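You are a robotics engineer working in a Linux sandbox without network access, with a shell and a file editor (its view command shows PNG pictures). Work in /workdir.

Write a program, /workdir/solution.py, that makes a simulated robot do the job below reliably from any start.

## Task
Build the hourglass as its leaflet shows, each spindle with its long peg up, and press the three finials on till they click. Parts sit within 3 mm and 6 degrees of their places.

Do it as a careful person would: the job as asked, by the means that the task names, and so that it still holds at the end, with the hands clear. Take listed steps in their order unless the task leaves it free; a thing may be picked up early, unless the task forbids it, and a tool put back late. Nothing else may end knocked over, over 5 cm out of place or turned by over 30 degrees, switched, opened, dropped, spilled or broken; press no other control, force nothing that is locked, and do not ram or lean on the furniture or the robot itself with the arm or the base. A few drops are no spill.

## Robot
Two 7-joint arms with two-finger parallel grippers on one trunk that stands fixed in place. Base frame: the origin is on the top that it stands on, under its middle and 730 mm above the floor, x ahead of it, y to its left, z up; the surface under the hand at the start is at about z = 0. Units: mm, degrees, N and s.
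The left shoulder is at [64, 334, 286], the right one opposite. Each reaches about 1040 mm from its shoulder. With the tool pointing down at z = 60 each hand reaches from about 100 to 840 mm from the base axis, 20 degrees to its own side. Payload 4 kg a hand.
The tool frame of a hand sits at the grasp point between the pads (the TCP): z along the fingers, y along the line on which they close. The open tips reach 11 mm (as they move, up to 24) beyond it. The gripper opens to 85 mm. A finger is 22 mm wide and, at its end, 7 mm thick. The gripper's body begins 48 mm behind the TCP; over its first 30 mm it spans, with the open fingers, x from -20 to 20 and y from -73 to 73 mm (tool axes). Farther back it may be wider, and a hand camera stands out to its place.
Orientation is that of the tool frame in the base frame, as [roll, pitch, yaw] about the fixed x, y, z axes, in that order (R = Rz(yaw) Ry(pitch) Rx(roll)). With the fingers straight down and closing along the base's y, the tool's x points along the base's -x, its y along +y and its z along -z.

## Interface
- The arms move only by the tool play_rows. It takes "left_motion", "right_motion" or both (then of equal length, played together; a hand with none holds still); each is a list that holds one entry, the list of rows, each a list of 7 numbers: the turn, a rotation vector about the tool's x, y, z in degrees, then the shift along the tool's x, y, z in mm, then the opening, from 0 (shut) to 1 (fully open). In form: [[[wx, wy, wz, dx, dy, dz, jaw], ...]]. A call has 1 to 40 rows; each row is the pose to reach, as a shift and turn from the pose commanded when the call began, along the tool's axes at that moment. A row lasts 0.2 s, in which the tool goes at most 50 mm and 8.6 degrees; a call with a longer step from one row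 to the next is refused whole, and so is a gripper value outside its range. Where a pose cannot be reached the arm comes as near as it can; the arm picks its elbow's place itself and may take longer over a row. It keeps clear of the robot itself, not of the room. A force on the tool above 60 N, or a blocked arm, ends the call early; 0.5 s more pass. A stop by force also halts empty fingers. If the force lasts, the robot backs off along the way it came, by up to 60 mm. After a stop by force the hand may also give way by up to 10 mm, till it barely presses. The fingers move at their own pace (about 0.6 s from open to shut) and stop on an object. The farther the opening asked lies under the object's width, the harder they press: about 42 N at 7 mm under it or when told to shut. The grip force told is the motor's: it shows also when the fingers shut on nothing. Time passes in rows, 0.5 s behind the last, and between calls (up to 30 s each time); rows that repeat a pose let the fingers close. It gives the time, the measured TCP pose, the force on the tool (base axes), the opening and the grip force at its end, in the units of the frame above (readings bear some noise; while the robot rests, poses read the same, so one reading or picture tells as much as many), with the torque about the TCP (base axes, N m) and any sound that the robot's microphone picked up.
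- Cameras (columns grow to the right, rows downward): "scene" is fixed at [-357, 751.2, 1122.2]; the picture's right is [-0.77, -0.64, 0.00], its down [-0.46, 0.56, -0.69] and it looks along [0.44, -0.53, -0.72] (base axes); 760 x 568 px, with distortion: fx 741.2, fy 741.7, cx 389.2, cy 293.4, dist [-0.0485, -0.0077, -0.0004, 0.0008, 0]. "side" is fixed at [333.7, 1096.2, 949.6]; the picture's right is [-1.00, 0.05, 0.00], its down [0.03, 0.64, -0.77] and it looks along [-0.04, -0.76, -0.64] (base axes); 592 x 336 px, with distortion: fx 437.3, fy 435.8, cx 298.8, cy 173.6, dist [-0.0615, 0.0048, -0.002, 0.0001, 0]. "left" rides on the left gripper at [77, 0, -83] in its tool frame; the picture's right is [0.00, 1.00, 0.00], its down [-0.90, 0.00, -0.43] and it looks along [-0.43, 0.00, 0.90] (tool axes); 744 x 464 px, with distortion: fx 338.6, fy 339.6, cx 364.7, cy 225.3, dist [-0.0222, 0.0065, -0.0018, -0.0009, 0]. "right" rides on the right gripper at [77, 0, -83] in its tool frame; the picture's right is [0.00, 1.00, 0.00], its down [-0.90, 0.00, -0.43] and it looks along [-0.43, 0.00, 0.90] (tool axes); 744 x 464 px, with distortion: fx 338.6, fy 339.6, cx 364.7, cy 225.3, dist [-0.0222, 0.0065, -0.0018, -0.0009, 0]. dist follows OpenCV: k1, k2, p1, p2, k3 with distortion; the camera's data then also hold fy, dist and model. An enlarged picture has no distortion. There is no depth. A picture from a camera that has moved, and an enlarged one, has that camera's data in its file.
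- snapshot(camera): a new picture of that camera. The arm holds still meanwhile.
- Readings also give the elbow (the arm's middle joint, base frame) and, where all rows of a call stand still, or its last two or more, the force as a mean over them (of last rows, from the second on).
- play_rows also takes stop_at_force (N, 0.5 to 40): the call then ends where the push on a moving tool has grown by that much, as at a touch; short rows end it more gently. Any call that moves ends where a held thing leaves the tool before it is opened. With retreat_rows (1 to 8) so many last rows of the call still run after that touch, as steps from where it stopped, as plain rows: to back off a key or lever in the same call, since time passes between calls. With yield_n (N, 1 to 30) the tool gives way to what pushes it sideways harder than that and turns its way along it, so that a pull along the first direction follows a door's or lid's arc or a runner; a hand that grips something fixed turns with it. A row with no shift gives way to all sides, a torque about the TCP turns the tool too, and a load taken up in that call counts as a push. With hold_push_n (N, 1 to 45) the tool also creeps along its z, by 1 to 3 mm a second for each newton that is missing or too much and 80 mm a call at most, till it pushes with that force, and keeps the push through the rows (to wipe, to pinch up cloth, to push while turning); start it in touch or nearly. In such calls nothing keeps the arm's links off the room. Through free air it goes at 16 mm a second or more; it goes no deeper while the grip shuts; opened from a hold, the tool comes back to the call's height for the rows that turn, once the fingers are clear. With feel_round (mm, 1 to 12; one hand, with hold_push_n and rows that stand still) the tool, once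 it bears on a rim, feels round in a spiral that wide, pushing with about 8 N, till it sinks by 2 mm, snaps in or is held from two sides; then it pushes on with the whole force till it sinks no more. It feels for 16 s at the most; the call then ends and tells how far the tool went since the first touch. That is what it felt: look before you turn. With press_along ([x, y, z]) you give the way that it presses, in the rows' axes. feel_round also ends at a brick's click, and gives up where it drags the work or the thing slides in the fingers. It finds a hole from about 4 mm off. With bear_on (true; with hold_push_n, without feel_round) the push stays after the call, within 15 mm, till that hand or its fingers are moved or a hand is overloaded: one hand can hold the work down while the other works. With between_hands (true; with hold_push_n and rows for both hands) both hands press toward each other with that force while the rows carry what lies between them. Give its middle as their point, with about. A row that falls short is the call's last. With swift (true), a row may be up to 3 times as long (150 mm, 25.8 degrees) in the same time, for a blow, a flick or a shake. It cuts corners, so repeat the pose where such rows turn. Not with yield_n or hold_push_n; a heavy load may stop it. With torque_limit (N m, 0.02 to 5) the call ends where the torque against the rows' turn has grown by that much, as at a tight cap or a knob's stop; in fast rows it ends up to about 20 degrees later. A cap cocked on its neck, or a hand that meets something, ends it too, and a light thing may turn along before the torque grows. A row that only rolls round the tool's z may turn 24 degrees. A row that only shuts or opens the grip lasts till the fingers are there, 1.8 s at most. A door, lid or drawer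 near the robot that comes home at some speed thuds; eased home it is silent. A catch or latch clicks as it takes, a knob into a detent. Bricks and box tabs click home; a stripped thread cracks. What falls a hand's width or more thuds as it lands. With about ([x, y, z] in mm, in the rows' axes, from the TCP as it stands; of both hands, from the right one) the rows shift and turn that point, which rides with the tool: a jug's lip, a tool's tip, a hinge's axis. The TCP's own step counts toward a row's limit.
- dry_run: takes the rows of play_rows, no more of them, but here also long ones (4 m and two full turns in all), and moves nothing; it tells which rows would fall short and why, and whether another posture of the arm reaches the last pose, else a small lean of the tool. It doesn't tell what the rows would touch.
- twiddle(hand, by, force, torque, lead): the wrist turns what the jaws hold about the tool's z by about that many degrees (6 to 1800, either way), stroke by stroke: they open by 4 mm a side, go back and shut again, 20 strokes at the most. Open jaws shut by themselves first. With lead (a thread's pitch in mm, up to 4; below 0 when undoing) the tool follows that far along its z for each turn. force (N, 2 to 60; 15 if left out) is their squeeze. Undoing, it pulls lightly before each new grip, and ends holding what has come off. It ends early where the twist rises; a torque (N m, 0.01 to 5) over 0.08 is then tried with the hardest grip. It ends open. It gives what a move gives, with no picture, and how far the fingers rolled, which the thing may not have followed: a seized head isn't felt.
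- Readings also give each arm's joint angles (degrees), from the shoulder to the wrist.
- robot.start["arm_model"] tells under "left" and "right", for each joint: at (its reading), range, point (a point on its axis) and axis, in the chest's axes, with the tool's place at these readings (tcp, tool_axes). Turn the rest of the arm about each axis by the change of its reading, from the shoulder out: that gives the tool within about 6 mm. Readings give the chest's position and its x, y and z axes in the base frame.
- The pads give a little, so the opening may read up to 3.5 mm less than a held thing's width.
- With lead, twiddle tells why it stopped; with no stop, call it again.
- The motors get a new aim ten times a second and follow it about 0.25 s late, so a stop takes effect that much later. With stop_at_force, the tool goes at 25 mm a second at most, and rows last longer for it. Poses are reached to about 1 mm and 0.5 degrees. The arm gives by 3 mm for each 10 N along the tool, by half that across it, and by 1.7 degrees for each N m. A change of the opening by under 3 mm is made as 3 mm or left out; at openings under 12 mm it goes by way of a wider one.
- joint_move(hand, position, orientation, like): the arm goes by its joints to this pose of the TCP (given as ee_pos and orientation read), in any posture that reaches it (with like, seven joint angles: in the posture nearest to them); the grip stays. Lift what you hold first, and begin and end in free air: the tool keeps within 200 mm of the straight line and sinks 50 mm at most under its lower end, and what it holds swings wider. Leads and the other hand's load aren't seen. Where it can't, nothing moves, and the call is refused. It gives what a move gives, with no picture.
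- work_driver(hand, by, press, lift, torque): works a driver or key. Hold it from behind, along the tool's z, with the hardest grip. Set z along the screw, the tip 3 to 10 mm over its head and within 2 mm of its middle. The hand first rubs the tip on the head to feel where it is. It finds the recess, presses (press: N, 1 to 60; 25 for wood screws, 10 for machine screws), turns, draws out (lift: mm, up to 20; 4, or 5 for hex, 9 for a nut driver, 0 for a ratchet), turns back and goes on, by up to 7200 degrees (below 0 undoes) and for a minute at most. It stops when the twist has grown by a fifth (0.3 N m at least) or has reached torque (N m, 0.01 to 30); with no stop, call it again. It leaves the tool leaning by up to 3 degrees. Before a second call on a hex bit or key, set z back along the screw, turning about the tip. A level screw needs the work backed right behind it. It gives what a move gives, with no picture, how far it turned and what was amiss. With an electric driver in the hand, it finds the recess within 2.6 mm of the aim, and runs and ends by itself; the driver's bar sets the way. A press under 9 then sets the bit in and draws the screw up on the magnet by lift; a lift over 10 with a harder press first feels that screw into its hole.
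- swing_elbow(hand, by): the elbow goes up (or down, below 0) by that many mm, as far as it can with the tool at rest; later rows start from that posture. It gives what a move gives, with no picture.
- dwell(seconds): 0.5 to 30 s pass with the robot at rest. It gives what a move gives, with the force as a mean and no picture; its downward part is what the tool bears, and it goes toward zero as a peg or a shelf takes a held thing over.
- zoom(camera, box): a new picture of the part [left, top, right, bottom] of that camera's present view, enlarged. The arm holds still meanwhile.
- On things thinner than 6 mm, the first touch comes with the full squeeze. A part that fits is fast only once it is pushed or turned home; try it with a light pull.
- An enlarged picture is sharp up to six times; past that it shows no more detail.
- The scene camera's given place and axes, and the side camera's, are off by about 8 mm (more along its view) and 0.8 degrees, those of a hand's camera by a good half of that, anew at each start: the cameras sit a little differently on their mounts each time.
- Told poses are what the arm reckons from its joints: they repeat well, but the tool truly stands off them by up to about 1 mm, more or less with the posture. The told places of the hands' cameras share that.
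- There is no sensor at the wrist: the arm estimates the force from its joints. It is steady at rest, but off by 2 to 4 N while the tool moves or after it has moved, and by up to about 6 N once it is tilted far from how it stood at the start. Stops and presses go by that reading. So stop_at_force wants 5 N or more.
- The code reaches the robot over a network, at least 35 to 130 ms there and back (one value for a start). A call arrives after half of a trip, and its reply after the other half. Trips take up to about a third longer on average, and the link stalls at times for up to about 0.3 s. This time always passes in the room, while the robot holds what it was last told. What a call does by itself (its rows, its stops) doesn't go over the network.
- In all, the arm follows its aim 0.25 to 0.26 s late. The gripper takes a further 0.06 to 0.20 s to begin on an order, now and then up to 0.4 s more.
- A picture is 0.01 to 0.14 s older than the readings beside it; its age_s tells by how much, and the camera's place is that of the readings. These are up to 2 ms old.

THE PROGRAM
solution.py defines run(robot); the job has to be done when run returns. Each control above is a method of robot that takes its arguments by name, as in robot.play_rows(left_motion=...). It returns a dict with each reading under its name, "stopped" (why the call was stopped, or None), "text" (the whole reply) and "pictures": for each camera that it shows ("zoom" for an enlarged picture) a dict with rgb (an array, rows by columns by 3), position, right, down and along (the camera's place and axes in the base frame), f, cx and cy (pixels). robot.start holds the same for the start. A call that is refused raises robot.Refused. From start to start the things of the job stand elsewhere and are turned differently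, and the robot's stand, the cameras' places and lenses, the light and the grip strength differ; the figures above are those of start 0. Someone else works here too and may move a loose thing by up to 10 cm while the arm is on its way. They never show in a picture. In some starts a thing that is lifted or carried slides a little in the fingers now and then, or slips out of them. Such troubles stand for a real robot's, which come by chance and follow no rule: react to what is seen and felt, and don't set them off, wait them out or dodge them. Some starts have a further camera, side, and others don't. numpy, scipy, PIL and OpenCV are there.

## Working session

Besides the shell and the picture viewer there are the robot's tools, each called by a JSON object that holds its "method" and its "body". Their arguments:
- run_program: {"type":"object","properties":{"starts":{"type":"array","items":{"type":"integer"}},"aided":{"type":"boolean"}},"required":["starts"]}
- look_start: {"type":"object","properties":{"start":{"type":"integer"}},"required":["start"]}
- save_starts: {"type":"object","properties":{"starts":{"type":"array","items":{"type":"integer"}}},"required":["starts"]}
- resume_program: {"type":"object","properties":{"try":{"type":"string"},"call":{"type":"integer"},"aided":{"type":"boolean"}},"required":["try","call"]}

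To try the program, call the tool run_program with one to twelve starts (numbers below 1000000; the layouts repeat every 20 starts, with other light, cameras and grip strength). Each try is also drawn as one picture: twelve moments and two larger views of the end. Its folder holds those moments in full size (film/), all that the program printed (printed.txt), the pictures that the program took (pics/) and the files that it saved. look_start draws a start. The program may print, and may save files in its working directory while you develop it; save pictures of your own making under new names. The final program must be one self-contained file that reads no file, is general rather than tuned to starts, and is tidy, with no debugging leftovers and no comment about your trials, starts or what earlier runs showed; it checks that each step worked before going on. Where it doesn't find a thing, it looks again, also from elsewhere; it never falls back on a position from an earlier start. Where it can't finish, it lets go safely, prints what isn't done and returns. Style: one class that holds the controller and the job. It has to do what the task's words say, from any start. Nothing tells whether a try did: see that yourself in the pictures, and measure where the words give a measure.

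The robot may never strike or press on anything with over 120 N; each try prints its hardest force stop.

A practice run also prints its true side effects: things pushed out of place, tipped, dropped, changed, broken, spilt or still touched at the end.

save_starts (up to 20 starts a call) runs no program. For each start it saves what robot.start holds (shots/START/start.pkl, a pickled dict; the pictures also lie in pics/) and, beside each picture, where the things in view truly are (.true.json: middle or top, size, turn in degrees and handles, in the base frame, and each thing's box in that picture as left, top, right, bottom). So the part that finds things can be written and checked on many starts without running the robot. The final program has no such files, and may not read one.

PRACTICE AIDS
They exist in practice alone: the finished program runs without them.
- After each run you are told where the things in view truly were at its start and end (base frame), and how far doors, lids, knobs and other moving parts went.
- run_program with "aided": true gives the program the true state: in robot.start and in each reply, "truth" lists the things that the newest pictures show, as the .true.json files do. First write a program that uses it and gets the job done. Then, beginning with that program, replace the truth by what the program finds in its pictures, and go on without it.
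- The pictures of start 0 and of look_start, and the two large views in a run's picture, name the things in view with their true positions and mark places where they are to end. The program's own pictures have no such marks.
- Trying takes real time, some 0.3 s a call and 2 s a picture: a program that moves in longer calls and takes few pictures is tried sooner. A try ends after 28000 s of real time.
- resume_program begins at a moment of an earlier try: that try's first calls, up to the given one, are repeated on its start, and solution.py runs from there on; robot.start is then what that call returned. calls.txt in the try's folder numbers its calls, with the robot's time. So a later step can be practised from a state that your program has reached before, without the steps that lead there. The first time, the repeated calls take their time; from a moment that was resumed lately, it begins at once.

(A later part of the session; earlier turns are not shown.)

```bash
cd /workdir && cat src/50_job.py
```

```text
    # ------------------------------------------------------------------------------------ handling

    def take_plan(self, hand, part, grasp):
        """The best way to come down on a part with a grasp, turned about the part's axis."""
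        width, pose = GRIP[part.kind][0], part.pose
        if abs(pose[2, 2]) <= 0.95 and part.kind != 'top':
            pose = aligned(part.kind, pose, pose_of(rotation=turn([0, -90, 0])))
        floor = carry_over(pose, rings_of(part.kind))[:, 2].min() + 1.5
        angles = range(0, 360, 120) if part.kind == 'top' else range(5 * self.setbacks % 15, 360, 15)
        tools = [pose @ spin(angle) @ grasp for angle in angles]
        tools = [shifted(tool, UP * max(floor - lowest_tip(tool, width), 0)) for tool in tools
                 if angle_between(tool[:3, 2], -UP) < 56 and abs(tool[2, 1]) < 0.3]
        costs = np.array([angle_between(tool[:3, 2], -UP) + 100 * abs(tool[2, 1]) for tool in tools])
        strokes = [[shifted(tool, UP * height) for height in (75, 25, 0)] for tool in tools]
        bearers = [other.name for other in self.built() if other.kind in DISCS and floor > 10]
        return self.plan(hand, strokes, width + 18, touch=['table', 'cradle', part.name, *bearers], costs=costs)

    def put_plan(self, hand, load, place):
        """The best way to bring a held part to its place: a look from above, down into it, and away."""
        grasp, depth = np.linalg.inv(load.pose), DEPTH[load.kind]
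        width, _, _, lowest = GRIP[load.kind]
        if angle_between(grasp[:3, 2], -UP) > 55 or lowest_tip(grasp, width) < lowest - 1.5:
            return None
        target, outward = self.foot().pose @ place, self.foot().pose[:3, :3] @ place[:3, 3] * [1, 1, 0] / HOLE_CIRCLE
        tools = [target @ spin(angle) @ grasp for angle in range(0, 360, 120 if load.kind == 'top' else 15)]
        tools = [tool for tool in tools if abs(tool[:3, 1] @ outward) < 0.75]
        strokes, back = [], {'top': 45, 'finial': 15}.get(load.kind, 0)
        for tool in tools:
            aside = 25 * outward if load.kind == 'spindle' else -tool[:3, 0] * [1, 1, 0] * back
            strokes.append([shifted(tool, step) for step in (aside + UP * (depth + 25), UP * (depth + 5), 0, UP * 75)])
        costs = np.array([angle_between(tool[:3, 2], -UP) + 15 * (1 - tool[:3, 0] @ outward) for tool in tools])
        if load.kind == 'spindle' and strokes:
            eyes = np.array([(stroke[0] @ self.mount[hand])[:3, 3] for stroke in strokes])
            marks = [carry_over(self.foot().pose @ spin(angle), [58, 0, FOOT_FACE]) for angle in range(0, 360, 45)]
            costs += 120 * np.mean([~self.in_sight(eyes, mark) for mark in marks], 0)
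        touch = [part.name for part in self.built() if part.kind in HOSTS[load.kind]]
        return self.plan(hand, strokes, width + 12, load, touch, costs)

    def holding(self, part, grasp):
        return SimpleNamespace(part=part, kind=part.kind, pose=np.linalg.inv(grasp), balks=0)

    def best_grasp(self, hand, part, place):
        """The grasp with which a hand would best put a spindle in its place, and the cost; or None."""
        plans = (self.put_plan(hand, self.holding(part, grasp_on(part.kind, tilt)), place) for tilt in TILTS[:7])
        return next(filter(None, plans), None)

    def best_offer(self, kind, parts, place):
        """The plan to take one of these parts with the hand and grasp that lead best to its place, and that part."""
        offers = []
        for (cost, grasp), hand in itertools.product(grasps_on(kind), HANDS):
            if offers and min(offers)[0] < 2 * cost + 60:
                break
            if plans := [(plan, part) for part in parts if (plan := self.take_plan(hand, part, grasp))]:
                plan, part = min(plans, key=lambda offer: offer[0].cost)
                onward = (self.best_grasp(OTHER[hand], part, place) if kind == 'spindle'
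                          else self.put_plan(hand, self.holding(part, grasp), place))
                offers.append((cost + plan.cost + (onward.cost if onward else 300), len(offers), plan, part))
        return min(offers)[2:] if offers else None

    def fetch(self, kind, place):
        """Picks up a part of this kind, one that has strayed first."""
        parts = [part for part in self.parts if part.kind == kind and part.place is None]
        if not parts or kind in self.last_seen:
            return self.search(kind, place)
        for choice in ([part for part in parts if part.stray], [part for part in parts if not part.stray]):
            if offer := self.best_offer(kind, choice, place):
                return self.take(*offer)
        if self.setbacks % 12 == 3:
            self.review(centre_of(kind, parts[0].pose))
        elif self.setbacks % 4 == 3:
            self.push_clear(parts[0])
        raise RuntimeError(f'neither hand can get at the {kind}')

    def push_plan(self, hand, part):
        """The best way to push a part from where it lies out into free room, with the shut fingers."""
        centre, outline = centre_of(part.kind, part.pose), carry_over(part.pose, rings_of(part.kind))
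        strokes, costs = [], []
        for heading in range(0, 360, 15):
            way = turn([0, 0, heading])[:, 0]
            room = self.room_at(centre + way * np.c_[[0, 15, 40, 90]], part)
            if room.min() <= room[0] - 2:
                continue
            start = np.r_[centre[:2], 0] + way * (((outline - centre) @ way).min() - 18)
            for quarter, tilt in itertools.product((90, 270, 0, 180), (0, 20, -20, 40, -40)):
                tool = pose_of(start) @ spin(heading + quarter) @ shut_tips(tilt)
                tool = shifted(tool, UP * (outline[:, 2].min() + 3 - lowest_tip(tool, 0)))
                strokes.append([shifted(tool, step) for step in (60 * UP, 0, 40 * way, 100 * way, 100 * way + 60 * UP)])
                costs.append(abs(tilt) + 20 * (quarter % 180 == 0) + 2 * max(130 - room[-1], 0))
        return self.plan(hand, strokes, 0, touch=['table', part.name], costs=np.array(costs))

    def push_clear(self, part):
        """Pushes a part that cannot be gripped, if that is possible. It is then looked for anew."""
        if plans := [plan for hand in HANDS if (plan := self.push_plan(hand, part))]:
            plan = min(plans, key=lambda plan: plan.cost)
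            self.travel(plan)
            self.slide(plan.hand, opening=0, wait=2)
            if self.lower(plan.hand, plan.poses[1], 30) < 5:
                self.slide(plan.hand, plan.poses[3], pace=5, stop_at_force=10)
            self.rise(plan.hand, 60)
        self.strike_off(part)

    def take(self, plan, part):
        """Measures a part from above, grips it and lifts it."""
        hand, grasp = plan.hand, np.linalg.inv(part.pose) @ plan.poses[-1]
        self.travel(plan)
        self.slide(hand, opening=plan.opening)
        self.measure_part(hand, part)
        goal = part.pose @ grasp
        self.as_planned(goal, plan.poses[-1])
        self.slide(hand, shifted(goal, UP * 75))
        if self.lower(hand, goal, 25) > 12 or not self.grip(hand, part):
            self.slide(hand, opening=plan.opening)
            self.rise(hand, 75)
            self.strike_off(part)
            raise RuntimeError(f'the {hand} hand has missed the {part.kind}')
        self.rise(hand, 55)

    def as_planned(self, goal, planned):
        """Insists that a measured goal lies so near to the planned one that the plan still holds."""
        shift, twist = gap_between(planned, goal)
        if np.linalg.norm(shift) > 10 or np.linalg.norm(twist) > 8:
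            raise RuntimeError('things have shifted since the move was planned')

    def grip(self, hand, part):
        """Shuts the fingers on a part, and tells whether they have it."""
        self.slide(hand, opening=0, wait=3)
        if abs(self.width(hand) - GRIP[part.kind][0]) > 4:
            return False
        pose = np.linalg.inv(self.tool(hand)) @ part.pose
        across = centre_of(part.kind, pose)[1] if part.kind != 'spindle' else pose[1, 3]
        self.load[hand] = self.holding(part, np.linalg.inv(shifted(pose, [0, -across, 0])))
        return True

    def let_go(self, hand, opening):
        """Eases off, opens the fingers and leaves the part where it is."""
        load, self.load[hand] = self.load[hand], None
        load.part.pose = self.tool(hand) @ load.pose
        if (push := self.state[hand + '_ft_force'][2]) > 5:
            self.rise(hand, 0.3 * (push - 2))
        self.slide(hand, opening=opening, wait=2)

    def meetings(self, giver, grasp):
        """Pairs of plans by which both hands meet on a spindle, low over the table."""
        taker, load = OTHER[giver], self.load[giver]
        side, foot = np.sign(self.arms[taker].shoulder[1]), self.foot().pose[:3, 3]
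        spots = np.array(list(itertools.product((250, 330, 410), range(-240, 241, 120), (130, 230, 330))), float)
        dislike = np.abs(spots - [350, 0, 0]) @ [1, 1, 3] + np.linalg.norm(spots - foot, axis=1) / 2
        for spot in spots[np.argsort(dislike)]:
            for axis in ([0, side, 1], [0, side, 1.7], [-0.7, side, 1.3], [0.7, side, 1.3]):
                poses = [pose_of(spot, axes_from(axis, UP)) @ spin(angle) for angle in range(0, 360, 30)]
                tools = [[tool] for pose in poses if (tool := pose @ np.linalg.inv(load.pose))[2, 2] < -0.3]
                if giving := self.plan(giver, tools, 0, load, least=25):
                    pose = giving.poses[0] @ load.pose
                    along, across = pose[:3, 2], np.cross(giving.poses[0][:3, 2], pose[:3, 2])
                    goals = [pose_of(pose[:3, 3], axes_from(along, across * way)) @ grasp for way in (1, -1)]
                    strokes = [[shifted(goal, along * back) for back in (70, 35, 0)] for goal in goals]
                    centres, radii, _ = self.balls(giver, giving.track, 40, None)
                    if taking := self.plan(taker, strokes, 40, other=(centres[0], radii), least=5):
                        yield giving, taking

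    def hand_over(self, giver, place):
        """Passes a spindle to the other hand, which takes it from its upper end. Tells whether that is possible."""
        taker, load = OTHER[giver], self.load[giver]
        onward = self.best_grasp(taker, load.part, place)
        if not onward or abs(load.pose[2, 2]) > 0.6:
            return False
        pairs = list(itertools.islice(self.meetings(giver, np.linalg.inv(onward.load.pose)), 6))
        if not pairs:
            return False
        giving, taking = min(pairs, key=lambda pair: pair[0].cost + pair[1].cost)
        grasp = np.linalg.inv(giving.poses[0] @ load.pose) @ taking.poses[-1]
        self.travel(giving)
        self.travel(taking, make_room=False)
        self.slide(taker, opening=40)
        self.measure_load(giver)
        load.part.pose = self.tool(giver) @ load.pose
        goal = load.part.pose @ grasp
        self.as_planned(goal, taking.poses[-1])
        before = shifted(goal, load.part.pose[:3, 2] * 55)
        self.slide(taker, before)
        if self.slide(taker, goal, pace=5, stop_at_force=10)['stopped'] or not self.grip(taker, load.part):
            self.slide(taker, opening=40)
            self.slide(taker, before, pace=15)
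            raise RuntimeError(f'the {taker} hand has missed the spindle')
        self.load[giver] = None
        self.slide(giver, opening=40, wait=2)
        self.slide(giver, self.tool(giver) @ pose_of([0, 0, -70]), pace=20)
        return True

    def set_down(self, hand):
        """Sets a held part on a free spot between the arms, upright if it can, so that it may be taken anew."""
        load = self.load[hand]
        spots = np.array(list(itertools.product(range(220, 461, 60), range(-240, 241, 60), [40])), float)
        dislike = np.linalg.norm(spots - [330, 0, 40], axis=1) / 8 + np.maximum(140 - self.room_at(spots, load.part), 0)
        rests, targets, costs = [(9, 90), (20, 80)] if load.kind == 'spindle' else RESTS[load.kind], [], []
        for spot, cost in zip(spots[np.argsort(dislike)[:8]], np.sort(dislike)):
            for (height, tilt), heading in itertools.product(rests, range(0, 360, 30)):
                for roll in range(0, 360, 180) if 0 < tilt < 180 else [0]:
                    rest = pose_of(UP * height, turn([0, 0, heading]) @ turn([0, tilt, 0]))
                    tool = aligned_grasp(rest, roll, load)
                    if angle_between(tool[:3, 2], -UP) < (82 if load.kind == 'spindle' else 66):
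                        targets.append(shifted(tool, (spot - centre_of(load.kind, rest)) * [1, 1, 0]))
                        costs.append(cost + 2 * tilt + 20 * height * (load.kind == 'spindle') + 30 * rest[0, 2])
        plan = self.plan(hand, [[shifted(tool, UP * height) for height in (40, 0, 75)] for tool in targets],
                         GRIP[load.kind][0] + 16, load, ['table'], np.array(costs))
        if not plan:
            raise RuntimeError(f'there is no spot to set the {load.kind} on')
        target = plan.poses[1] @ load.pose
        self.travel(plan)
        self.measure_load(hand)
        goal = target @ np.linalg.inv(load.pose)
        self.as_planned(goal, plan.poses[1])
        self.lower(hand, goal, 15, 4)
        self.let_go(hand, plan.opening)
        load.part.pose = target
        self.rise(hand, 75)

    # ------------------------------------------------------------------------------------ building

    def insert(self, plan, place):
        """Lowers a held part into its place, lets go of it and looks whether it sits there."""
        hand, load, part = plan.hand, plan.load, plan.load.part
        turned_place = np.linalg.inv(self.foot().pose) @ plan.poses[2] @ load.pose
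        self.travel(plan)
        self.slide(hand)
        self.measure_load(hand)
        self.measure_assembly(hand, load.kind)
        goal, depth = self.foot().pose @ turned_place @ np.linalg.inv(load.pose), DEPTH[load.kind]
        self.as_planned(goal, plan.poses[2])
        clicks, enough = self.clicks, min(depth / 2, 4.5)
        self.lower(hand, goal, depth + 5, 6)
        for coaxing in ({}, {'feel_round': 3}):
            if self.tool(hand)[2, 3] - goal[2, 3] > enough and self.clicks == clicks:
                self.bear_down(hand, 10, **coaxing)
        if not -4.5 < self.tool(hand)[2, 3] - goal[2, 3] <= enough and self.clicks == clicks:
            load.balks += 1
            self.slide(hand, shifted(goal, UP * (depth + 25)), pace=10)
            if load.balks == 2:
                self.find_assembly()
            raise RuntimeError(f'the {load.kind} does not come to rest in its place')
        if load.kind == 'finial':
            self.press(hand, clicks, (15, 25))
        self.let_go(hand, plan.opening)
        self.rise(hand, 75)
        part.clicked = load.kind == 'finial' and self.clicks > clicks
        if not part.clicked and not self.in_place([self.view(hand, [(load.kind, part.pose)], 45)], load.kind, place):
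            self.strike_off(part)
            raise RuntimeError(f'the {load.kind} is not seen in its place')
        part.place, part.pose = place, self.foot().pose @ place

    def press(self, hand, clicks, pushes):
        """Presses down on one spot, harder and harder, till more than so many clicks have been heard."""
        spot = self.tool(hand)
        for push in pushes:
            if self.clicks == clicks:
                self.bear_down(hand, push, shifted(spot, UP * (self.tool(hand)[2, 3] - spot[2, 3])))

    def press_plan(self, hand, part):
        """The best way to bring the shut finger tips down on a finial; tilted ones bear with their lower edge."""
        crest = part.pose @ pose_of(UP * BULK['finial'][0][2])
        turns = list(itertools.product(range(0, 360, 15), TILTS))
        tools = [crest @ spin(angle) @ shut_tips(tilt, np.clip(-tilt / 2, -12, 12)) for angle, tilt in turns]
        return self.plan(hand, [[shifted(tool, UP * 45), tool] for tool in tools], 0, touch=[part.name],
                         costs=np.array([5 * abs(tilt) for _, tilt in turns]))

    def press_home(self, part):
        """Presses a finial that sits on its peg till it clicks."""
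        plans = [plan for hand in HANDS if (plan := self.press_plan(hand, part))]
        if not plans:
            raise RuntimeError('neither hand can get at the finial')
        plan = min(plans, key=lambda plan: plan.cost)
        hand, stance, clicks = plan.hand, np.linalg.inv(part.pose) @ plan.poses[1], self.clicks
        self.slide(hand, opening=0, wait=2)
        self.travel(plan)
        self.measure_assembly(hand, 'finial')
        self.as_planned(part.pose @ stance, plan.poses[1])
        if abs(self.lower(hand, part.pose @ stance, 15, 5)) < 8:
            self.press(hand, clicks, (15, 25, 35, 45))
        self.rise(hand, 60)
        part.clicked = self.clicks > clicks
        if not part.clicked:
            raise RuntimeError('the finial does not click')

    def advance(self, kind, place):
        """Does the next thing that a step of the leaflet needs."""
        hand = next((hand for hand in HANDS if self.load[hand]), None)
        if not self.foot():
            self.search('foot', np.eye(4))
        elif not hand:
            self.fetch(kind, place)
        elif self.load[hand].balks < 3 and (plan := self.put_plan(hand, self.load[hand], place)):
            self.insert(plan, place)
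        elif kind != 'spindle' or not self.hand_over(hand, place):
            self.set_down(hand)

    def persist(self, attempts, done, action, *arguments):
        """Repeats an action, whatever setbacks it meets, till something is done. Tells whether it is."""
        self.setbacks = 0
        for _ in range(attempts):
            if done():
                break
            try:
                action(*arguments)
            except (RuntimeError, ValueError, self.robot.Refused) as setback:
                self.setbacks += 1
                print(f'Setback: {setback}.')
        return done()

    def build(self):
        self.survey()
        for kind, place in LEAFLET:
            self.persist(ATTEMPTS, lambda: self.part_at(place) or self.vain_searches > 2, self.advance, kind, place)
            if not (part := self.part_at(place)):
                return
            if kind == 'finial':
                self.persist(8, lambda: part.clicked, self.press_home, part)

    def undone(self):
        return [kind for kind, place in LEAFLET
                if not (part := self.part_at(place)) or kind == 'finial' and not part.clicked]

    def finish(self):
        """Sets down what is still held, takes the hands away and tells how the job stands."""
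        for hand in HANDS:
            self.persist(5, lambda: not self.load[hand], self.set_down, hand)
            self.persist(3, lambda: self.tool(hand)[2, 3] > 350, self.park, hand)
        print('Not done: ' + ', '.join(self.undone()) + '.' if self.undone() else 'The hourglass is built.')
```

```bash
cd /workdir && cat src/40_look.py src/10_head.py src/90_run.py
```

```text
    # ------------------------------------------------------------------------------------- looking

    def view(self, hand, bodies=None, margin=12):
        """A new view from a hand's camera; given bodies (kind, pose), an enlarged one of them."""
        if bodies:
            wide, eye = self.robot.start['pictures'][hand], self.tool(hand) @ self.mount[hand]
            size = np.array(np.shape(wide['rgb'])[1::-1])
            points = np.concatenate([carry_over(pose, rings_of(kind)) for kind, pose in bodies])
            pixels = np.clip(project(SimpleNamespace(pose=eye, lens=lens_of(wide)), points), 0, size)
            spare = margin * wide['f'] / np.linalg.norm(points.mean(0) - eye[:3, 3])
            half = size / 2 * np.clip(((np.ptp(pixels, axis=0) + 2 * spare) / size).max(), 0.2, 0.99)
            middle = np.clip((pixels.min(0) + pixels.max(0)) / 2, half, size - half)
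            box = np.r_[middle - half, middle + half].astype(int).tolist()
            view = view_of(self.call('zoom', camera=hand, box=box)['pictures']['zoom'])
        else:
            view = view_of(self.call('snapshot', camera=hand)['pictures'][hand])
        view.hand, view.pose, view.slack = hand, self.tool(hand) @ self.mount[hand], CAMERA_SLACK
        view.fingers = [finger for either in HANDS for finger in finger_blocks(self.tool(either), self.width(either))]
        view.balls = [np.concatenate(column) for column in zip(*map(self.arm_now, HANDS))]
        view.blind = covered_by(view, *view.balls)
        return self.calibrated(view)

    def calibrated(self, view):
        if view.hand in self.correction:
            view = corrected(view, self.correction[view.hand])
            view.slack = CAMERA_SLACK / 1000
        return view

    def in_sight(self, eyes, target):
        """Whether nothing stands between each eye and the target."""
        ways = target + (eyes - target)[:, None] * np.linspace(0.15, 0.9, 30)[:, None]
        clear = np.ones(len(ways), bool)
        for solid in self.solids()[1:]:
            clear &= distance_to_solid(ways, solid).min(1) > 5
        return clear & (self.clutter.query(ways, distance_upper_bound=20)[0].min(1) > 12 if self.clutter else True)

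    def watch(self, target, distances, hands, steps=((0, 0, 0),), rolls=range(0, 360, 60), aside=0, earlier=()):
        """Brings a camera to look down at a target, away from earlier eyes, with room for steps in its own axes."""
        ways = [turn([0, 0, angle]) @ turn([0, lean, 0]) @ UP for lean in (10, 25, 42) for angle in range(0, 360, 45)]
        eyes = np.array([target + way * distance for way in ways for distance in distances])
        costs = np.array([angle_between(way, UP) / 2 for way in ways for _ in distances])
        costs += 100 * ~self.in_sight(eyes, target)
        costs += sum(60 * (np.linalg.norm(eyes - eye, axis=1) < 200) for eye in earlier)
        cameras = [pose_of(eye, axes_from(target - eye, [1, 0, 0]) @ turn([0, 0, roll]) @ turn([-10, aside, 0]))
                   for eye in eyes for roll in rolls]
        plans = [self.plan(hand, [[camera @ pose_of(step) @ np.linalg.inv(self.mount[hand]) for step in steps]
                                  for camera in cameras], JAW_SPAN, costs=np.repeat(costs, len(rolls)), least=10)
                 for hand in hands if not self.load[hand]]
        for plan in sorted(filter(None, plans), key=lambda plan: plan.cost + 40 * self.in_the_way(plan)):
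            with contextlib.suppress(RuntimeError):
                self.travel(plan)
                self.slide(plan.hand, opening=JAW_SPAN)
                return plan
        return None

    def scan(self, target, distances, hands=HANDS, earlier=()):
        """Three views of a target from places close together, or none if no camera gets there."""
        plan = self.watch(target, distances, hands, ((45, 0, 0), (0, 0, 0), (0, 45, 0)), earlier=earlier)
        if not plan:
            return []
        views = [self.view(plan.hand)]
        for pose in plan.poses[1:]:
            self.slide(plan.hand, pose, wait=1)
            views.append(self.view(plan.hand))
        return views

    def recognise(self, views, wanted, slack, near=None, wary=True):
        """The fits of wanted parts to the views, the best first.

        slack: how far they may be off a rest, up and in tilt. wary: passes over what clutter should hide.
        """
        fits, tried = [], []
        for overlap, kind, pose in sightings(views[0], wanted):
            centre = centre_of(kind, pose)
            if near is not None and np.linalg.norm(centre - near) > 140:
                continue
            if wary and self.behind_clutter(views[0], kind, centre):
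                continue
            rivals = [rival for rival in tried if np.linalg.norm(centre_of(*rival[:2]) - centre) < 30]
            outdone = len(rivals) > 7 or any(overlap < earlier - 0.15 for _, _, earlier in rivals)
            if outdone or any(other == kind and abs(place[2, 3] - pose[2, 3]) < 1
                              and angle_between(place[:3, 2], pose[:3, 2]) < 25 for other, place, _ in rivals):
                continue
            tried.append((kind, pose, overlap))
            if kind in DISCS:
                pose = turned_to_holes(views[0], kind, pose)
            fits.append(fit_part(views, kind, pose, (4, 4, *slack, slack[1], 5), self.screens(centre)))
        return sorted((fit for fit in fits if fit.evidence > 0), key=lambda fit: -fit.evidence)

    def screens(self, centre):
        """The built parts that may hide what stands at a place."""
        bodies = [(part.kind, part.pose) for part in self.built()]
        return bodies if len(bodies) > 1 and np.linalg.norm(self.foot().pose[:3, 3] - centre) < 300 else []

    def behind_clutter(self, view, kind, centre):
        """Whether clutter covers a place, so that the part that seems to stand there is a picture on a leaflet."""
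        ways = np.linspace([centre, centre], [view.pose[:3, 3], centre + 300 * UP], 60).reshape(-1, 3)
        ways = ways[ways[:, 2] > 2 * centre[2] + BULK[kind][0][0] + 12]
        return bool(self.clutter) and self.clutter.query(ways)[0].min(initial=99) < 9

    # ---------------------------------------------------------------------- finding room and parts

    def fence_in(self):
        """Draws the hands back. Till more is seen, the arms keep to the room that they take up, high over the table."""
        self.ground = 280
        for hand in HANDS:
            tool = self.tool(hand)
            self.slide(hand, shifted(tool, np.r_[-60 * unit(tool[:2, 3]), 20]), opening=JAW_SPAN)
            self.rise(hand, max(self.ground + 50 - tool[2, 3], 0))
        shoulders = np.array([arm.shoulder for arm in self.arms.values()]), [130, 130]
        centres, radii = (np.concatenate(column) for column in zip(shoulders, *map(self.arm_now, HANDS)))
        reach = centres[:, :2] @ HEADINGS.T + radii[:, None] + 25
        self.walls, self.sills = reach.max(0), reach[centres[:, 2] - radii < SILL_HIGH].max(0)

    def map_room(self, views):
        """Adds what a scan shows to the cloud of things round about. No wall stands nearer than what two scans show."""
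        points = 10 * np.unique(np.round(stereo_points(views[1], views[::2]) / 10), axis=0)
        centres, radii = views[1].balls
        keep = (points[:, 2] > -20) & ((np.linalg.norm(points[:, None] - centres, axis=2) - radii).min(1) > 30)
        for solid in self.trunk():
            keep &= distance_to_solid(points, solid) > 50
        self.cloud = np.unique(np.r_[self.cloud, points[keep]], axis=0)
        ranges = np.linalg.norm(points[:, :2] - views[1].pose[:2, 3], axis=1)
        indoors = keep & (points[:, 2] < SILL_LOW) & (ranges < 800)
        if len(spots := np.unique(points[indoors, :2], axis=0)) > 20:
            reach, self.farthest = np.sort([np.sort(spots @ HEADINGS.T, axis=0)[-20] - 15, self.farthest], axis=0)
            self.walls, self.sills = np.maximum(self.walls, reach), np.maximum(self.sills, reach - SILL_DEPTH)
        self.sort_cloud()

    def review(self, target):
        """Looks afresh at the clutter round a place."""
        if views := self.scan(target, (330, 400, 470)):
            near = np.linalg.norm((self.cloud - target)[:, :2], axis=1) < 150
            self.cloud = self.cloud[~(near & np.all([shows(view, self.cloud) for view in views], 0))]
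            self.map_room(views)

    def sort_cloud(self):
        """What stands tall in the cloud, other than the parts, is clutter to keep clear of."""
        for part in self.parts:
            for bulk in BULK[part.kind]:
                blur = np.where(self.cloud[:, 2] < 90, 65, 32)
                self.cloud = self.cloud[distance_to_solid(self.cloud, cylinder('', part.pose, *bulk)) > blur]
        tall = self.cloud[self.cloud[:, 2] > 40]
        if len(tall) > 20:
            self.clutter = cKDTree(tall[cKDTree(tall).query_ball_point(tall, 30, return_length=True) > 12])

    def unexplored(self, scans):
        """A spot next to clutter that no scan has shown, if there is one."""
        spots = self.clutter.data if self.clutter else np.zeros((0, 3))
        spots = spots[self.distance_to_walls(spots) > 40]
        spots = np.concatenate([spots + step for step in 80 * np.r_[np.eye(3), -np.eye(3)[:2]]])
        spots = spots[(spots[:, 2] < 330) & (np.linalg.norm(spots, axis=1) < 950)]
        for views in scans:
            spots = spots[~np.all([shows(view, spots) for view in views], 0)]
        if len(spots) <= 60:
            return None
        return spots[cKDTree(spots).query_ball_point(spots, 150, return_length=True).argmax()]

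    def stations(self, scans):
        """Places to scan, with the hands to do it: below each hand, round the table, then what is left to see."""
        for hand in HANDS:
            yield self.tool(hand)[:3, 3] * [1, 1, 0] + [80, 0, 0], [hand]
        for station in STATIONS:
            yield station, HANDS
        for _ in range(4):
            if (spot := self.unexplored(scans)) is not None:
                yield spot, HANDS

    def take_stock(self, scans):
        """Lists the parts afresh, as they lie before the work begins."""
        self.parts, self.cradle, self.last_seen = [], [], {}
        usual = {kind: rests[:1] for kind, rests in RESTS.items()}
        fits = [fit for views in scans for fit in self.recognise(list(map(self.calibrated, views)), usual, (0.5, 0.1))]
        for fit in sorted(fits, key=lambda fit: -fit.evidence):
            if fit.kind in self.missing() and not any(overlapping(fit, part) for part in self.parts):
                self.note(fit.kind, at_rest(fit.kind, fit.pose))
        self.sort_cloud()

    def survey(self):
        """Looks over the whole table from high up, calibrates the cameras, and reads the parts' places anew."""
        self.fence_in()
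        scans = []
        for target, hands in self.stations(scans):
            if views := self.scan(target, (480, 580, 680), hands):
                scans.append(views)
                self.map_room(views)
        self.ground = 0
        self.take_stock(scans)
        for hand in HANDS:
            self.calibrate(hand)
        self.take_stock(scans)

    def views_round(self, hand, part):
        """Enlarged views of a part, each with the camera turned another way, and the pose that each suggests."""
        for roll, distance, aside in ((0, 170, 15), (90, 280, -20), (180, 170, -15), (270, 280, 20)):
            if self.watch(centre_of(part.kind, part.pose), (distance, distance + 50), [hand],
                          rolls=(roll - 20, roll, roll + 20), aside=aside):
                self.measure_part(hand, part)
                yield self.view(hand, [(part.kind, part.pose)], 25), part.pose

    def calibrate(self, hand):
        """Finds how a camera sits on its mount, from views of one part all round."""
        home, fits = [330, self.arms[hand].shoulder[1] / 2, 0], []
        dislike = {'foot': 0, 'top': 0, 'spindle': 150, 'seat': 300, 'finial': 400, 'glass': 600}
        for part in sorted(self.parts, key=lambda part: np.linalg.norm(part.pose[:3, 3] - home) + dislike[part.kind]):
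            with contextlib.suppress(RuntimeError):
                if len(looks := list(self.views_round(hand, part))) > 2:
                    views, poses = zip(*looks)
                    fits += [fit_camera(views, kind, poses) for kind in (DISCS if part.kind in DISCS else [part.kind])]
            if any(fit.share > 0.68 for fit in fits) or len(fits) > 5:
                break
        if not any(fit.share > 0.55 for fit in fits):
            raise RuntimeError(f'the {hand} camera cannot be calibrated')
        self.correction[hand] = max(fits, key=lambda fit: fit.share).correction

    def lookouts(self, near):
        """Scans of a place from two sides, then round about it, then over the whole table."""
        for hand in HANDS:
            self.park(hand)
        near, eyes = near * [1, 1, 0], []
        around = [near + 200 * turn([0, 0, angle])[:, 0] for angle in (0, 180, 60, 240, 120, 300)]
        for number, target in enumerate([near, near, *around, near] + list(STATIONS)):
            if views := self.scan(target, (330, 400, 470) if number < 9 else (450, 550), earlier=eyes):
                eyes.append(views[0].pose[:3, 3])
                yield views

    def could_lie(self, fit):
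        """Whether a loose part could lie as fitted: on the table or on what is built, and not within another part."""
        floor, centre = carry_over(fit.pose, rings_of(fit.kind))[:, 2].min(), centre_of(fit.kind, fit.pose)
        borne = any(np.linalg.norm(centre[:2] - part.pose[:2, 3]) < 80 for part in self.built())
        return -6 < floor and (floor < 16 or borne) and not any(overlapping(fit, part) for part in self.parts)

    def finds(self, views, kind, near=None):
        """The fits of a loose part of this kind, however it may lie."""
        floors = (0, FOOT_FACE) + PERCHES.get(kind, ())
        rests = [(floor + height, tilt) for floor in floors for height, tilt in RESTS[kind]]
        first = without(views[0], [part for part in self.parts if SHADES[part.kind] == SHADES[kind]])
        fits = self.recognise([first, *views[1:]], {kind: rests}, (2, 6), near, wary=False)
        return list(filter(self.could_lie, fits))

    def examine(self, find, scan):
        """Looks at a find from further sides, if a camera gets there. Gives the fits to all views, with their merit."""
        views, kind, centre = scan[::2], find.kind, centre_of(find.kind, find.pose)
        for _ in range(2):
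            if plan := self.watch(centre, (240, 310, 380), HANDS, earlier=[view.pose[:3, 3] for view in views[1:]]):
                views.append(self.view(plan.hand))
        if len(views) < 3:
            return
        guesses = [find] + [guess for view in views[2:] for guess in self.finds([view], kind, centre)[:5]]
        for guess, resting in itertools.product(guesses, (True, False)):
            pose = at_rest(kind, guess.pose, 3) if resting else guess.pose
< truncated lines 253-373 >
..._part(views, kind, pose, (0.5, 0.5, 3, 2, 2, 1 if kind == 'top' else 1e-3), others, 2)
        off = centre_of(kind, fit.pose) - centre_of(kind, pose)
        return fit.share > PLACED_SHARE[kind] and np.linalg.norm(off) < 3 and angle_between(fit.pose[:3, 2], UP) < 5
"""Builds the hourglass: cork seat, sand glass, three spindles, top and three finials on the foot.

Lengths are in mm and angles in degrees. A pose is a 4 x 4 matrix in the base frame. Every part is
a solid of revolution; its own z runs along its axis and points up in the finished hourglass.
"""
import contextlib
import functools
import itertools
import re
from types import SimpleNamespace

import cv2
import numpy as np
from scipy.ndimage import gaussian_filter1d
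from scipy.spatial import cKDTree
from scipy.spatial.transform import Rotation

HANDS = ('left', 'right')
OTHER = {'left': 'right', 'right': 'left'}
UP = np.array([0.0, 0.0, 1.0])

# The parts. Each has its origin in the middle of its underside; a spindle has it in its middle bead.
HOLE_CIRCLE = 45.0
FOOT_FACE, RECESS_FLOOR, SEAT_FLOOR, SEAT_HEIGHT, TOP_FACE = 22.0, 17.0, 5.0, 14.0, 16.0
SHOULDER, SHORT_TIP, LONG_TIP, CRADLE_HEIGHT = 70.0, -81.0, 96.0, 21.0
DISCS = ('foot', 'top')
COUNTS = {'foot': 1, 'seat': 1, 'glass': 1, 'spindle': 3, 'top': 1, 'finial': 3}
BULK = {  # cylinders that enclose a part: radius, from, to
    'foot': [(61, 0, 22)],
    'seat': [(19, 0, 14)],
    'glass': [(27, 10, 134), (14, 0, 144)],
    'spindle': [(9, -70, 70), (5, -81, 96)],
    'top': [(61, 0, 16), (14, 16, 32)],
    'finial': [(11, 0, 25)],
}
GRIP = {  # width between the pads, height of the point that they hold, its depth behind the tips, lowest place of a tip
    'seat': (38, 14.5, 10, 6.5),
    'glass': (53.5, 112, 18, 0),
    'spindle': (17.5, 62, 10, -70),
    'top': (27.5, 25, 10, 18.5),
    'finial': (21.5, 12, 10, 2),
}
DEPTH = {'seat': 5, 'glass': 9, 'spindle': 11, 'top': 26, 'finial': 10}  # how far a part sinks in, or onto, its hosts
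HOSTS = {'seat': ['foot'], 'glass': ['foot', 'seat'], 'spindle': ['foot'], 'top': ['foot', 'spindle', 'glass'],
         'finial': ['top', 'spindle']}
ATTEMPTS = 28  # actions that one step of the leaflet may take
TILTS = (0, 12, -12, 24, -24, 36, -36, 46, -46)

# The hand in its tool frame, without the fingers, as balls: x, y, z, radius.
HAND_BALLS = [(0, 0, -275, 50), (0, 0, -235, 44), (0, 0, -195, 42), (0, 0, -160, 42), (0, 0, -125, 43),
              (0, 18, -76, 29), (0, -18, -76, 29), (58, 30, -155, 28), (58, 0, -155, 28), (58, -30, -155, 28),
              (80, 0, -99, 24), (-44, 0, -101, 26)]
JAW_SPAN = 85.0

CAMERA_SLACK = np.array([4, 4, 8, 0.6, 0.6, 0.6])  # how far its told place and turn may be off
TRUSTED = 30  # the edges of a view err together: they count as no more than so many
HEADINGS = np.array([[np.cos(angle), np.sin(angle)] for angle in np.radians(range(-123, 124, 3))])  # of possible walls
SILL_DEPTH = 80  # how far a window sill may stand out from a wall
SILL_LOW, SILL_HIGH = 390, 475  # and between which heights
STATIONS = np.array([  # where the cameras aim, so that their views cover the table within the arms' reach
    [450, 50, 0], [400, 450, 0], [100, 600, 0], [130, 180, 0], [130, -150, 0],
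    [550, -300, 0], [380, -550, 0], [80, -650, 0], [300, -900, 0]], float)


# ---------------------------------------------------------------------------------------- geometry

def turn(vector):
    """Rotation matrix, or matrices, of rotation vectors in degrees."""
    return Rotation.from_rotvec(vector, degrees=True).as_matrix()


def pose_of(place=(0, 0, 0), rotation=np.eye(3)):
    pose = np.eye(4)
    pose[:3, :3], pose[:3, 3] = rotation, place
    return pose


def spin(angle):
    """A turn about z, as a pose."""
    return pose_of(rotation=turn([0, 0, angle]))


def shifted(pose, by):
    return pose_of(pose[:3, 3] + by, pose[:3, :3])


def carry_over(pose, points):
    return np.asarray(points, float) @ pose[:3, :3].T + pose[:3, 3]


def unit(vector):
    return vector / np.linalg.norm(vector, axis=-1, keepdims=True)


def axes_from(z, x):
    """The rotation with this z and with its x as near as may be to the given one."""
    z = unit(np.asarray(z, float))
    y = unit(np.cross(z, x))
    return np.c_[np.cross(y, z), y, z]


def angle_between(a, b):
    return np.degrees(np.arccos(np.clip(unit(a) @ unit(b), -1, 1)))


def gap_between(a, b):
    """Shift and turn from one pose to another, in the axes of the first."""
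    step = np.linalg.inv(a) @ b
    return step[:3, 3], Rotation.from_matrix(step[:3, :3]).as_rotvec(degrees=True)


def bearing_of(vector):
    return np.degrees(np.arctan2(vector[1], vector[0]))


def cylinder(name, pose, radius, low, high):
    return name, pose @ pose_of([0, 0, (low + high) / 2]), (0, 0, (high - low) / 2, radius)


def block(name, low, high, pose=np.eye(4)):
    low, high = np.array(low, float), np.array(high, float)
    return name, pose @ pose_of((low + high) / 2), (*np.abs(high - low) / 2, 0)


def distance_to_solid(points, solid):
    """Signed distance of points from an upright cylinder or a block."""
    _, pose, size = solid
    over = np.abs((points - pose[:3, 3]) @ pose[:3, :3]) - size[:3]
    x, y, z = over[..., 0], over[..., 1], over[..., 2]
    flat = np.hypot(np.maximum(x, 0), np.maximum(y, 0)) + np.minimum(np.maximum(x, y), 0) - size[3]
    return np.hypot(np.maximum(flat, 0), np.maximum(z, 0)) + np.minimum(np.maximum(flat, z), 0)


# -------------------------------------------------------------------------------------- kinematics

def arm_from_model(model, chest):
    """The arm stretched out: the steps from joint to joint, and which way each joint turns."""
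    rotation, shift, points, axes = np.eye(3), np.zeros(3), [], []
    for point, axis, reading in zip(np.array(model['point']), unit(np.array(model['axis'])), model['at']):
        points.append(rotation @ point + shift)
        axes.append(rotation @ axis)
        back = turn(-reading * axis)
        shift, rotation = rotation @ (point - back @ point) + shift, rotation @ back
    points = np.array(points + [rotation @ model['tcp'] + shift]) + chest
    return SimpleNamespace(
        steps=np.diff(points, axis=0, prepend=0), signs=np.round(np.sum(axes, axis=1)), limits=np.array(model['range']),
        tool=np.round(rotation @ np.array(model['tool_axes']).T), shoulder=np.r_[points[0, :2], points[1, 2]],
        lengths=np.diff(points[1::2, 2]))


def joint_turns(joint, angles):
    """The joints turn about z and y by turns."""
    i, k = ((0, 1), (2, 0))[joint % 2]
    rotations = np.tile(np.eye(3), (len(angles), 1, 1))
    rotations[:, i, i] = rotations[:, k, k] = np.cos(angles)
    rotations[:, k, i], rotations[:, i, k] = np.sin(angles), -np.sin(angles)
    return rotations


def forward(arm, postures):
    """Tool poses, joint places and joint axes of a stack of postures."""
    angles = np.radians(np.atleast_2d(postures)) * arm.signs
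    rotation, place, places, axes = np.tile(np.eye(3), (len(angles), 1, 1)), 0, [], []
    for joint in range(7):
        place = place + rotation @ arm.steps[joint]
        places.append(place)
        axes.append(rotation[:, :, 2 - joint % 2] * arm.signs[joint])
        rotation = rotation @ joint_turns(joint, angles[:, joint])
    tools = np.tile(np.eye(4), (len(angles), 1, 1))
    tools[:, :3, :3], tools[:, :3, 3] = rotation @ arm.tool, place + rotation @ arm.steps[7]
    return tools, np.stack(places, 1), np.stack(axes, 1)


def follow(arm, postures, goals, rounds=5):
    """The nearest postures that put the tool at the goals, and whether they get there."""
    for _ in range(rounds):
        tools, places, axes = forward(arm, postures)
        twist = Rotation.from_matrix(goals[:, :3, :3] @ tools[:, :3, :3].transpose(0, 2, 1)).as_rotvec()
        miss = np.c_[goals[:, :3, 3] - tools[:, :3, 3], 300 * twist]
        effect = np.concatenate([np.cross(axes, tools[:, None, :3, 3] - places), 300 * axes], 2)
        pull = np.linalg.solve(effect.transpose(0, 2, 1) @ effect + 25 * np.eye(6), miss[..., None])
        postures = postures + np.clip(np.degrees(effect @ pull)[..., 0], -20, 20)
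    return postures, np.linalg.norm(miss, axis=1) < 1


def rough_postures(arm, goals, swings=np.arange(-80, 81, 20)):
    """Postures for each goal with the elbow swung round, and the index of the goal of each."""
    upper, fore, hand = arm.lengths
    reach = goals[:, :3, 3] - hand * goals[:, :3, 2] - arm.shoulder
    span = np.linalg.norm(reach, axis=1)
    within = np.flatnonzero((span > upper - fore + 1) & (span < upper + fore - 1))
    grid = np.meshgrid(within, np.radians(swings), [1, -1], [1, -1], indexing='ij')
    index, swing, lean, cock = (values.ravel() for values in grid)
    along, span = unit(reach[index]), span[index, None]
    side = unit(np.cross(UP, along) + 1e-9)
    out = np.cross(along, side) * np.cos(swing)[:, None] + side * np.sin(swing)[:, None]
    ahead = (upper ** 2 - fore ** 2 + span ** 2) / (2 * span)
    elbow = along * ahead + out * np.sqrt(upper ** 2 - ahead ** 2)
    rotation, angles = np.tile(np.eye(3), (len(index), 1, 1)), []
    for link, sign in ((elbow, lean), (along * span - elbow, 1), (goals[index, :3, 2], cock)):
        x, y, z = np.einsum('nji,nj->in', rotation, unit(link))
        angles += [np.arctan2(sign * y, sign * x), sign * np.arccos(np.clip(z, -1, 1))]
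        rotation = rotation @ joint_turns(0, angles[-2]) @ joint_turns(1, angles[-1])
    rest = rotation.transpose(0, 2, 1) @ goals[index, :3, :3] @ arm.tool.T
    angles.append(np.arctan2(rest[:, 1, 0], rest[:, 0, 0]))
    return np.degrees(np.stack(angles, 1)) * arm.signs, index


def joint_room(arm, postures):
    """How far each joint is from its nearer end."""
    return np.minimum(postures - arm.limits[:, 0], arm.limits[:, 1] - postures)


def awkwardness(arm, postures):
    """The cost of being near a joint's end, or near a stretched elbow or wrist."""
    ends = np.maximum([25, 15, 25, 12, 25, 15, 25] - joint_room(arm, postures), 0).sum(1)
    return 2 * ends + np.maximum(25 - np.abs(postures[:, 5]), 0) + 2 * np.maximum(25 - postures[:, 3], 0)


def tip_reach(opening):
    """How far the finger tips stand beyond the TCP: they swing on 57 mm links."""
    return np.sqrt(57 ** 2 - (opening / 2 - 7) ** 2) - 32.8


def hand_balls(opening, load=None):
    """The hand as balls in the tool frame, and which of them are finger tips or the held part."""
    half, tip = opening / 2, tip_reach(opening)
    links = [(0, side * y, z, radius) for side in (1, -1) for y, z, radius in
             ((51 + half / 6, -75, 21), (half + 26, tip - 52, 19), (half + 9, tip - 44, 17))]
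    tips = [(x, side * (half + 6.5), tip - back, 8) for side in (1, -1) for x in (5, -5) for back in (7, 18, 29)]
    if load is not None:
        tips += [(*carry_over(load.pose, ball[:3]), ball[3]) for ball in part_balls(load.kind)]
    balls = np.array(HAND_BALLS + links + tips, float)
    return balls, np.arange(len(balls)) >= len(balls) - len(tips)


def finger_blocks(tool, opening):
    """The fingers as blocks, to tell what they hide."""
    half, tip = opening / 2, tip_reach(opening)
    return [block('finger', [-width, side * (half + near), tip - far], [width, side * (half + out), tip - back], tool)
            for side in (1, -1) for width, near, out, back, far in ((11.5, 0.3, 14, -1, 40), (19, 0, 45, 38, 90))]


def centre_of(kind, pose):
    return carry_over(pose, [0, 0, np.mean(BULK[kind][0][1:])])


def overlapping(*parts):
    """Whether two parts would take up the same room."""
    return any(distance_to_solid(centre_of(one.kind, one.pose), cylinder('', two.pose, *BULK[two.kind][0])) < 5
               for one, two in itertools.permutations(parts))


def part_balls(kind):
    """A part as balls in its own frame: x, y, z, radius."""
    radius, low, high = BULK[kind][0]
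    if kind == 'top':
        return [(*turn([0, 0, angle]) @ [47, 0, 7], 16) for angle in range(0, 360, 30)]
    low, high = (SHORT_TIP, LONG_TIP) if kind == 'spindle' else (low, high)
    count = int(np.ceil((high - low) / radius / 1.5))
    return [(0, 0, z, radius + 1) for z in np.linspace(low, high, 2 * count + 1)[1::2]]


def lowest_tip(tool, width):
    """The height of the lowest corner of the finger tips."""
    corners = [[x, y, tip_reach(width)] for x in (-11, 11) for y in (-width / 2 - 7, width / 2 + 7)]
    return carry_over(tool, corners)[:, 2].min()


def shut_tips(tilt, aside=0):
    """The tool's pose with its shut finger tips pointing down at the origin, tilted about the closing line.

    aside: how far the origin lies from the middle of the tips, along the tool's x.
    """
    return pose_of(rotation=np.diag([1.0, -1, -1]) @ turn([0, tilt, 0])) @ pose_of([-aside, 0, -tip_reach(0)])


def grasp_on(kind, tilt, height=None):
    """The tool's pose on a part. At tilt 0 it comes from the upper end; it tilts about the closing line."""
    width, usual, depth, lowest = GRIP[kind]
    rotation = np.diag([1.0, -1, -1]) @ turn([0, tilt, 0])
    tool = pose_of(UP * (height or usual) - rotation[:, 2] * (tip_reach(width) - depth), rotation)
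    return shifted(tool, UP * max(lowest - lowest_tip(tool, width), 0)) if abs(tilt) <= 90 and not height else tool


def grasps_on(kind):
    """The grasps to pick a part up with, the plainest first, each with a cost for how far it is from that."""
    if kind == 'spindle':
        return [(cost + 3 * abs(lean), grasp_on(kind, side * (90 + lean), height))
                for height, cost in ((-7.5, 0), (-62, 100), (62, 400)) for lean in (0, 24, -24) for side in (1, -1)]
    return [(2 * abs(tilt), spin(angle) @ grasp_on(kind, tilt)) for tilt in TILTS + (90, -90, 134, -134, 180)
            for angle in (range(0, 120, 15) if kind == 'top' else [0])]


def aligned(kind, pose, like):
    """A part's pose, turned about its axis as near to another as its symmetry allows."""
    if kind in DISCS:
        return max((pose @ spin(angle) for angle in (0, 120, 240)), key=lambda turned: turned[:3, 0] @ like[:3, 0])
    return pose_of(pose[:3, 3], axes_from(pose[:3, 2], like[:3, 0]))


def aligned_grasp(rest, roll, load):
    """The tool's pose with which a held part takes a rest, with the closing line level."""
    across = np.linalg.inv(load.pose)[:3, 1]
    return rest @ spin(roll + 90 - bearing_of(across)) @ np.linalg.inv(load.pose)


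def gaps_to_balls(centres, radii, others, other_radii):
    """The least gap between each set of balls and some further balls."""
    squares = (centres ** 2).sum(2)[..., None] + (others ** 2).sum(1) - 2 * centres @ others.T
    return (np.sqrt(np.maximum(squares, 0)) - radii[:, None] - other_radii).min((1, 2))



def run(robot):
    builder = HourglassBuilder(robot)
    try:
        builder.build()
    except (RuntimeError, ValueError, robot.Refused) as trouble:
        print(f'Giving up: {trouble}.')
    finally:
        builder.finish()
```

```bash
cd /workdir && sed -n 250,375p src/40_look.py
```

```text
        guesses = [find] + [guess for view in views[2:] for guess in self.finds([view], kind, centre)[:5]]
        for guess, resting in itertools.product(guesses, (True, False)):
            pose = at_rest(kind, guess.pose, 3) if resting else guess.pose
            slack = (5, 5, 0.3, 0.1, 0.1, 5) if resting else (5, 5, 5, 10, 10, 5)
            for reach in (5 if resting else 9, 3):
                pose = (fit := fit_part(views, kind, pose, slack, self.screens(centre), reach)).pose
            crowded = self.clutter and self.clutter.query(centre_of(kind, pose))[0] < BULK[kind][0][0] + 5
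            fit.merit = fit.share + 0.04 * resting - 0.1 * bool(crowded)
            if self.could_lie(fit):
                yield fit

    def search(self, kind, place):
        """Finds a missing part, content with less the longer that takes. It may also have fallen into its place."""
        fits, examined = [], []
        for number, views in enumerate(self.lookouts(self.last_seen.pop(kind, np.array([330.0, 0, 0])))):
            if self.foot() and self.in_place(views, kind, place):
                self.note(kind, self.foot().pose @ place).place = place
                return
            enough = np.interp(number, [1, 9], [GOOD_SHARE[kind] - 0.04, LEAST_SHARE[kind] + 0.04])
            for find in self.finds(views, kind) + self.finds(views[::-1], kind):
                repeats = sum(overlapping(find, earlier) for earlier in examined)
                if repeats <= number // 4 and all(fit.merit < enough for fit in fits):
                    examined.append(find)
                    fits += self.examine(find, views)
            if fits and (fit := max(fits, key=lambda fit: fit.merit)).merit >= enough:
                self.note(kind, at_rest(kind, fit.pose)).stray = True
                return self.sort_cloud()
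        self.vain_searches += 1
        raise RuntimeError(f'a {kind} is nowhere to be seen')

    def find_assembly(self):
        """Finds the foot, with all that is built on it, after it has been moved."""
        disc = max((part for part in self.built() if part.kind in DISCS), key=lambda part: part.place[2, 3])
        bodies = [(part.kind, part.place) for part in self.built()]
        for views in self.lookouts(disc.pose[:3, 3]):
            poses = [fit.pose @ spin(angle) @ np.linalg.inv(disc.place) for angle in (0, 120, 240)
                     for fit in self.recognise(views, {disc.kind: [(disc.place[2, 3], 0)]}, (0.5, 0.1))]
            fits = [fit_bodies(views, bodies, pose, (2, 2, 0.5, 0.1, 0.1, 2)) for pose in poses]
            if fits and (fit := max(fits, key=lambda fit: fit.share)).share > 0.55:
                return self.move_assembly(at_rest('foot', fit.pose))
        self.vain_searches += 1
        raise RuntimeError('the foot is nowhere to be seen')

    # ------------------------------------------------------------------------- measuring close by

    def measure_part(self, hand, part):
        """Measures a loose part below a hand. One that isn't there is struck off."""
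        views, centre = [self.view(hand)], centre_of(part.kind, part.pose)
        rest = part.pose[2, 3], angle_between(part.pose[:3, 2], UP)
        fits = self.recognise(views, {part.kind: [rest]}, (0.3, 0.3), centre)
        fits.append(fit_part(views, part.kind, part.pose, (3, 3, 0.3, 0.3, 0.3, 3), self.screens(centre)))
        fits = [fit for fit in fits if fit.share > 0.8 * LEAST_SHARE[part.kind]
                and not any(overlapping(fit, other) for other in self.parts if other is not part)]
        if not fits:
            self.strike_off(part)
            raise RuntimeError(f'the {part.kind} is not where it was')
        fit = max(fits, key=lambda fit: fit.share - np.linalg.norm(centre_of(part.kind, fit.pose) - centre) / 1000)
        if not fit.end and fit.pose[:3, 2] @ part.pose[:3, 2] < 0:
            fit.pose = fit.pose @ SEAT_TURNED_OVER
        part.pose = aligned(part.kind, at_rest(part.kind, fit.pose), part.pose)

    def measure_load(self, hand):
        """Measures how a part sits between the fingers: it may have slid or swung."""
        load = self.load[hand]
        views = [self.view(hand, [(load.kind, self.tool(hand) @ load.pose)], 15)]
        tool = self.tool(hand)
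        pads = tool @ pose_of([0, 0, tip_reach(GRIP[load.kind][0]) - GRIP[load.kind][2]])
        leans = (0, 6, -6) if load.kind == 'glass' else (0,)
        slack = (1.5, 0.6, 2.5, 0.5 + max(leans) / 2, 3, 1 if load.kind == 'top' else 1e-3)

        def best_of(poses, reaches):
            fits = (fit_part(views, load.kind, pose, slack, reach=reach, frame=pads)
                    for pose, reach in itertools.product(poses, reaches))
            return max(fits, key=lambda fit: fit.evidence)

        def slid(sags, swings):
            return [shifted(nudge(pads, [0, 0, 0, lean, swing, 0]) @ tool @ load.pose, -UP * sag)
                    for sag, swing, lean in itertools.product(sags, swings, leans)]

        fit = best_of(slid([0], (0, 5, -5)), (1.2, 3))
        if fit.share < GOOD_SHARE[load.kind]:
            other = best_of(slid((0, -5, 5, 10, 18), (0, 10, -10, 20, -20, 32, -32, 45, -45)), [3])
            fit = other if other.share > fit.share + 0.03 else fit
        if load.kind == 'top':
            for angles in (range(-18, 19, 3), (0, 1, -1)):
                fit = best_of([fit.pose @ spin(angle) for angle in angles], [2])
        if fit.evidence > 0:
            load.pose = np.linalg.inv(tool) @ fit.pose

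    def measure_hosts(self, views, kind, pose=None):
        """Measures the parts that take one of this kind, which may hide them from a pose. Tells whether they show."""
        kinds, known = {*HOSTS[kind], 'spindle'} - {'glass'}, at_rest('foot', self.foot().pose)
        hosts = [(part.kind, part.place) for part in self.built() if part.kind in kinds]
        screens = [(part.kind, part.pose) for part in self.built() if part.kind not in kinds]
        screens += [] if pose is None else [(kind, pose)]

        def fit_from(start, reach=3):
            return fit_bodies(views, hosts, start, (3, 3, 0.5, 0.1, 0.1, 3), screens, reach)

        fit = fit_from(known)
        if fit.count and fit.share < 0.55:
            steps = [np.zeros(3)] + [5.5 * turn([0, 0, heading])[:, 0] for heading in range(0, 360, 60)]
            nudged = (fit_from(shifted(known, step) @ spin(angle), 4) for step in steps for angle in (0, 6, -6))
            other = fit_from(max(nudged, key=lambda fit: fit.share).pose)
            fit = other if other.share > max(fit.share + 0.06, 0.55) else fit
        if fit.share > 0.42:
            self.move_assembly(fit.pose)
        return fit.share > 0.42

    def measure_assembly(self, hand, kind):
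        """Measures the assembly from above the place of a part. If it doesn't show, it is looked for from elsewhere."""
        load = self.load[hand]
        views = [self.view(hand, [(part.kind, part.pose) for part in self.built() if part.kind in HOSTS[kind]])]
        if not self.measure_hosts(views, kind, load and self.tool(hand) @ load.pose) and not self.foot_confirmed:
            self.find_assembly()
            self.foot_confirmed = True
            raise RuntimeError('the foot had to be looked for')
        self.foot_confirmed = False

    def in_place(self, views, kind, place):
        """Whether the views show a part of this kind in its place."""
        self.measure_hosts(views, kind, self.foot().pose @ place)
        pose, others = self.foot().pose @ place, [(part.kind, part.pose) for part in self.built()]
        fit = fit_part(views, kind, pose, (0.5, 0.5, 3, 2, 2, 1 if kind == 'top' else 1e-3), others, 2)
        off = centre_of(kind, fit.pose) - centre_of(kind, pose)
        return fit.share > PLACED_SHARE[kind] and np.linalg.norm(off) < 3 and angle_between(fit.pose[:3, 2], UP) < 5
```

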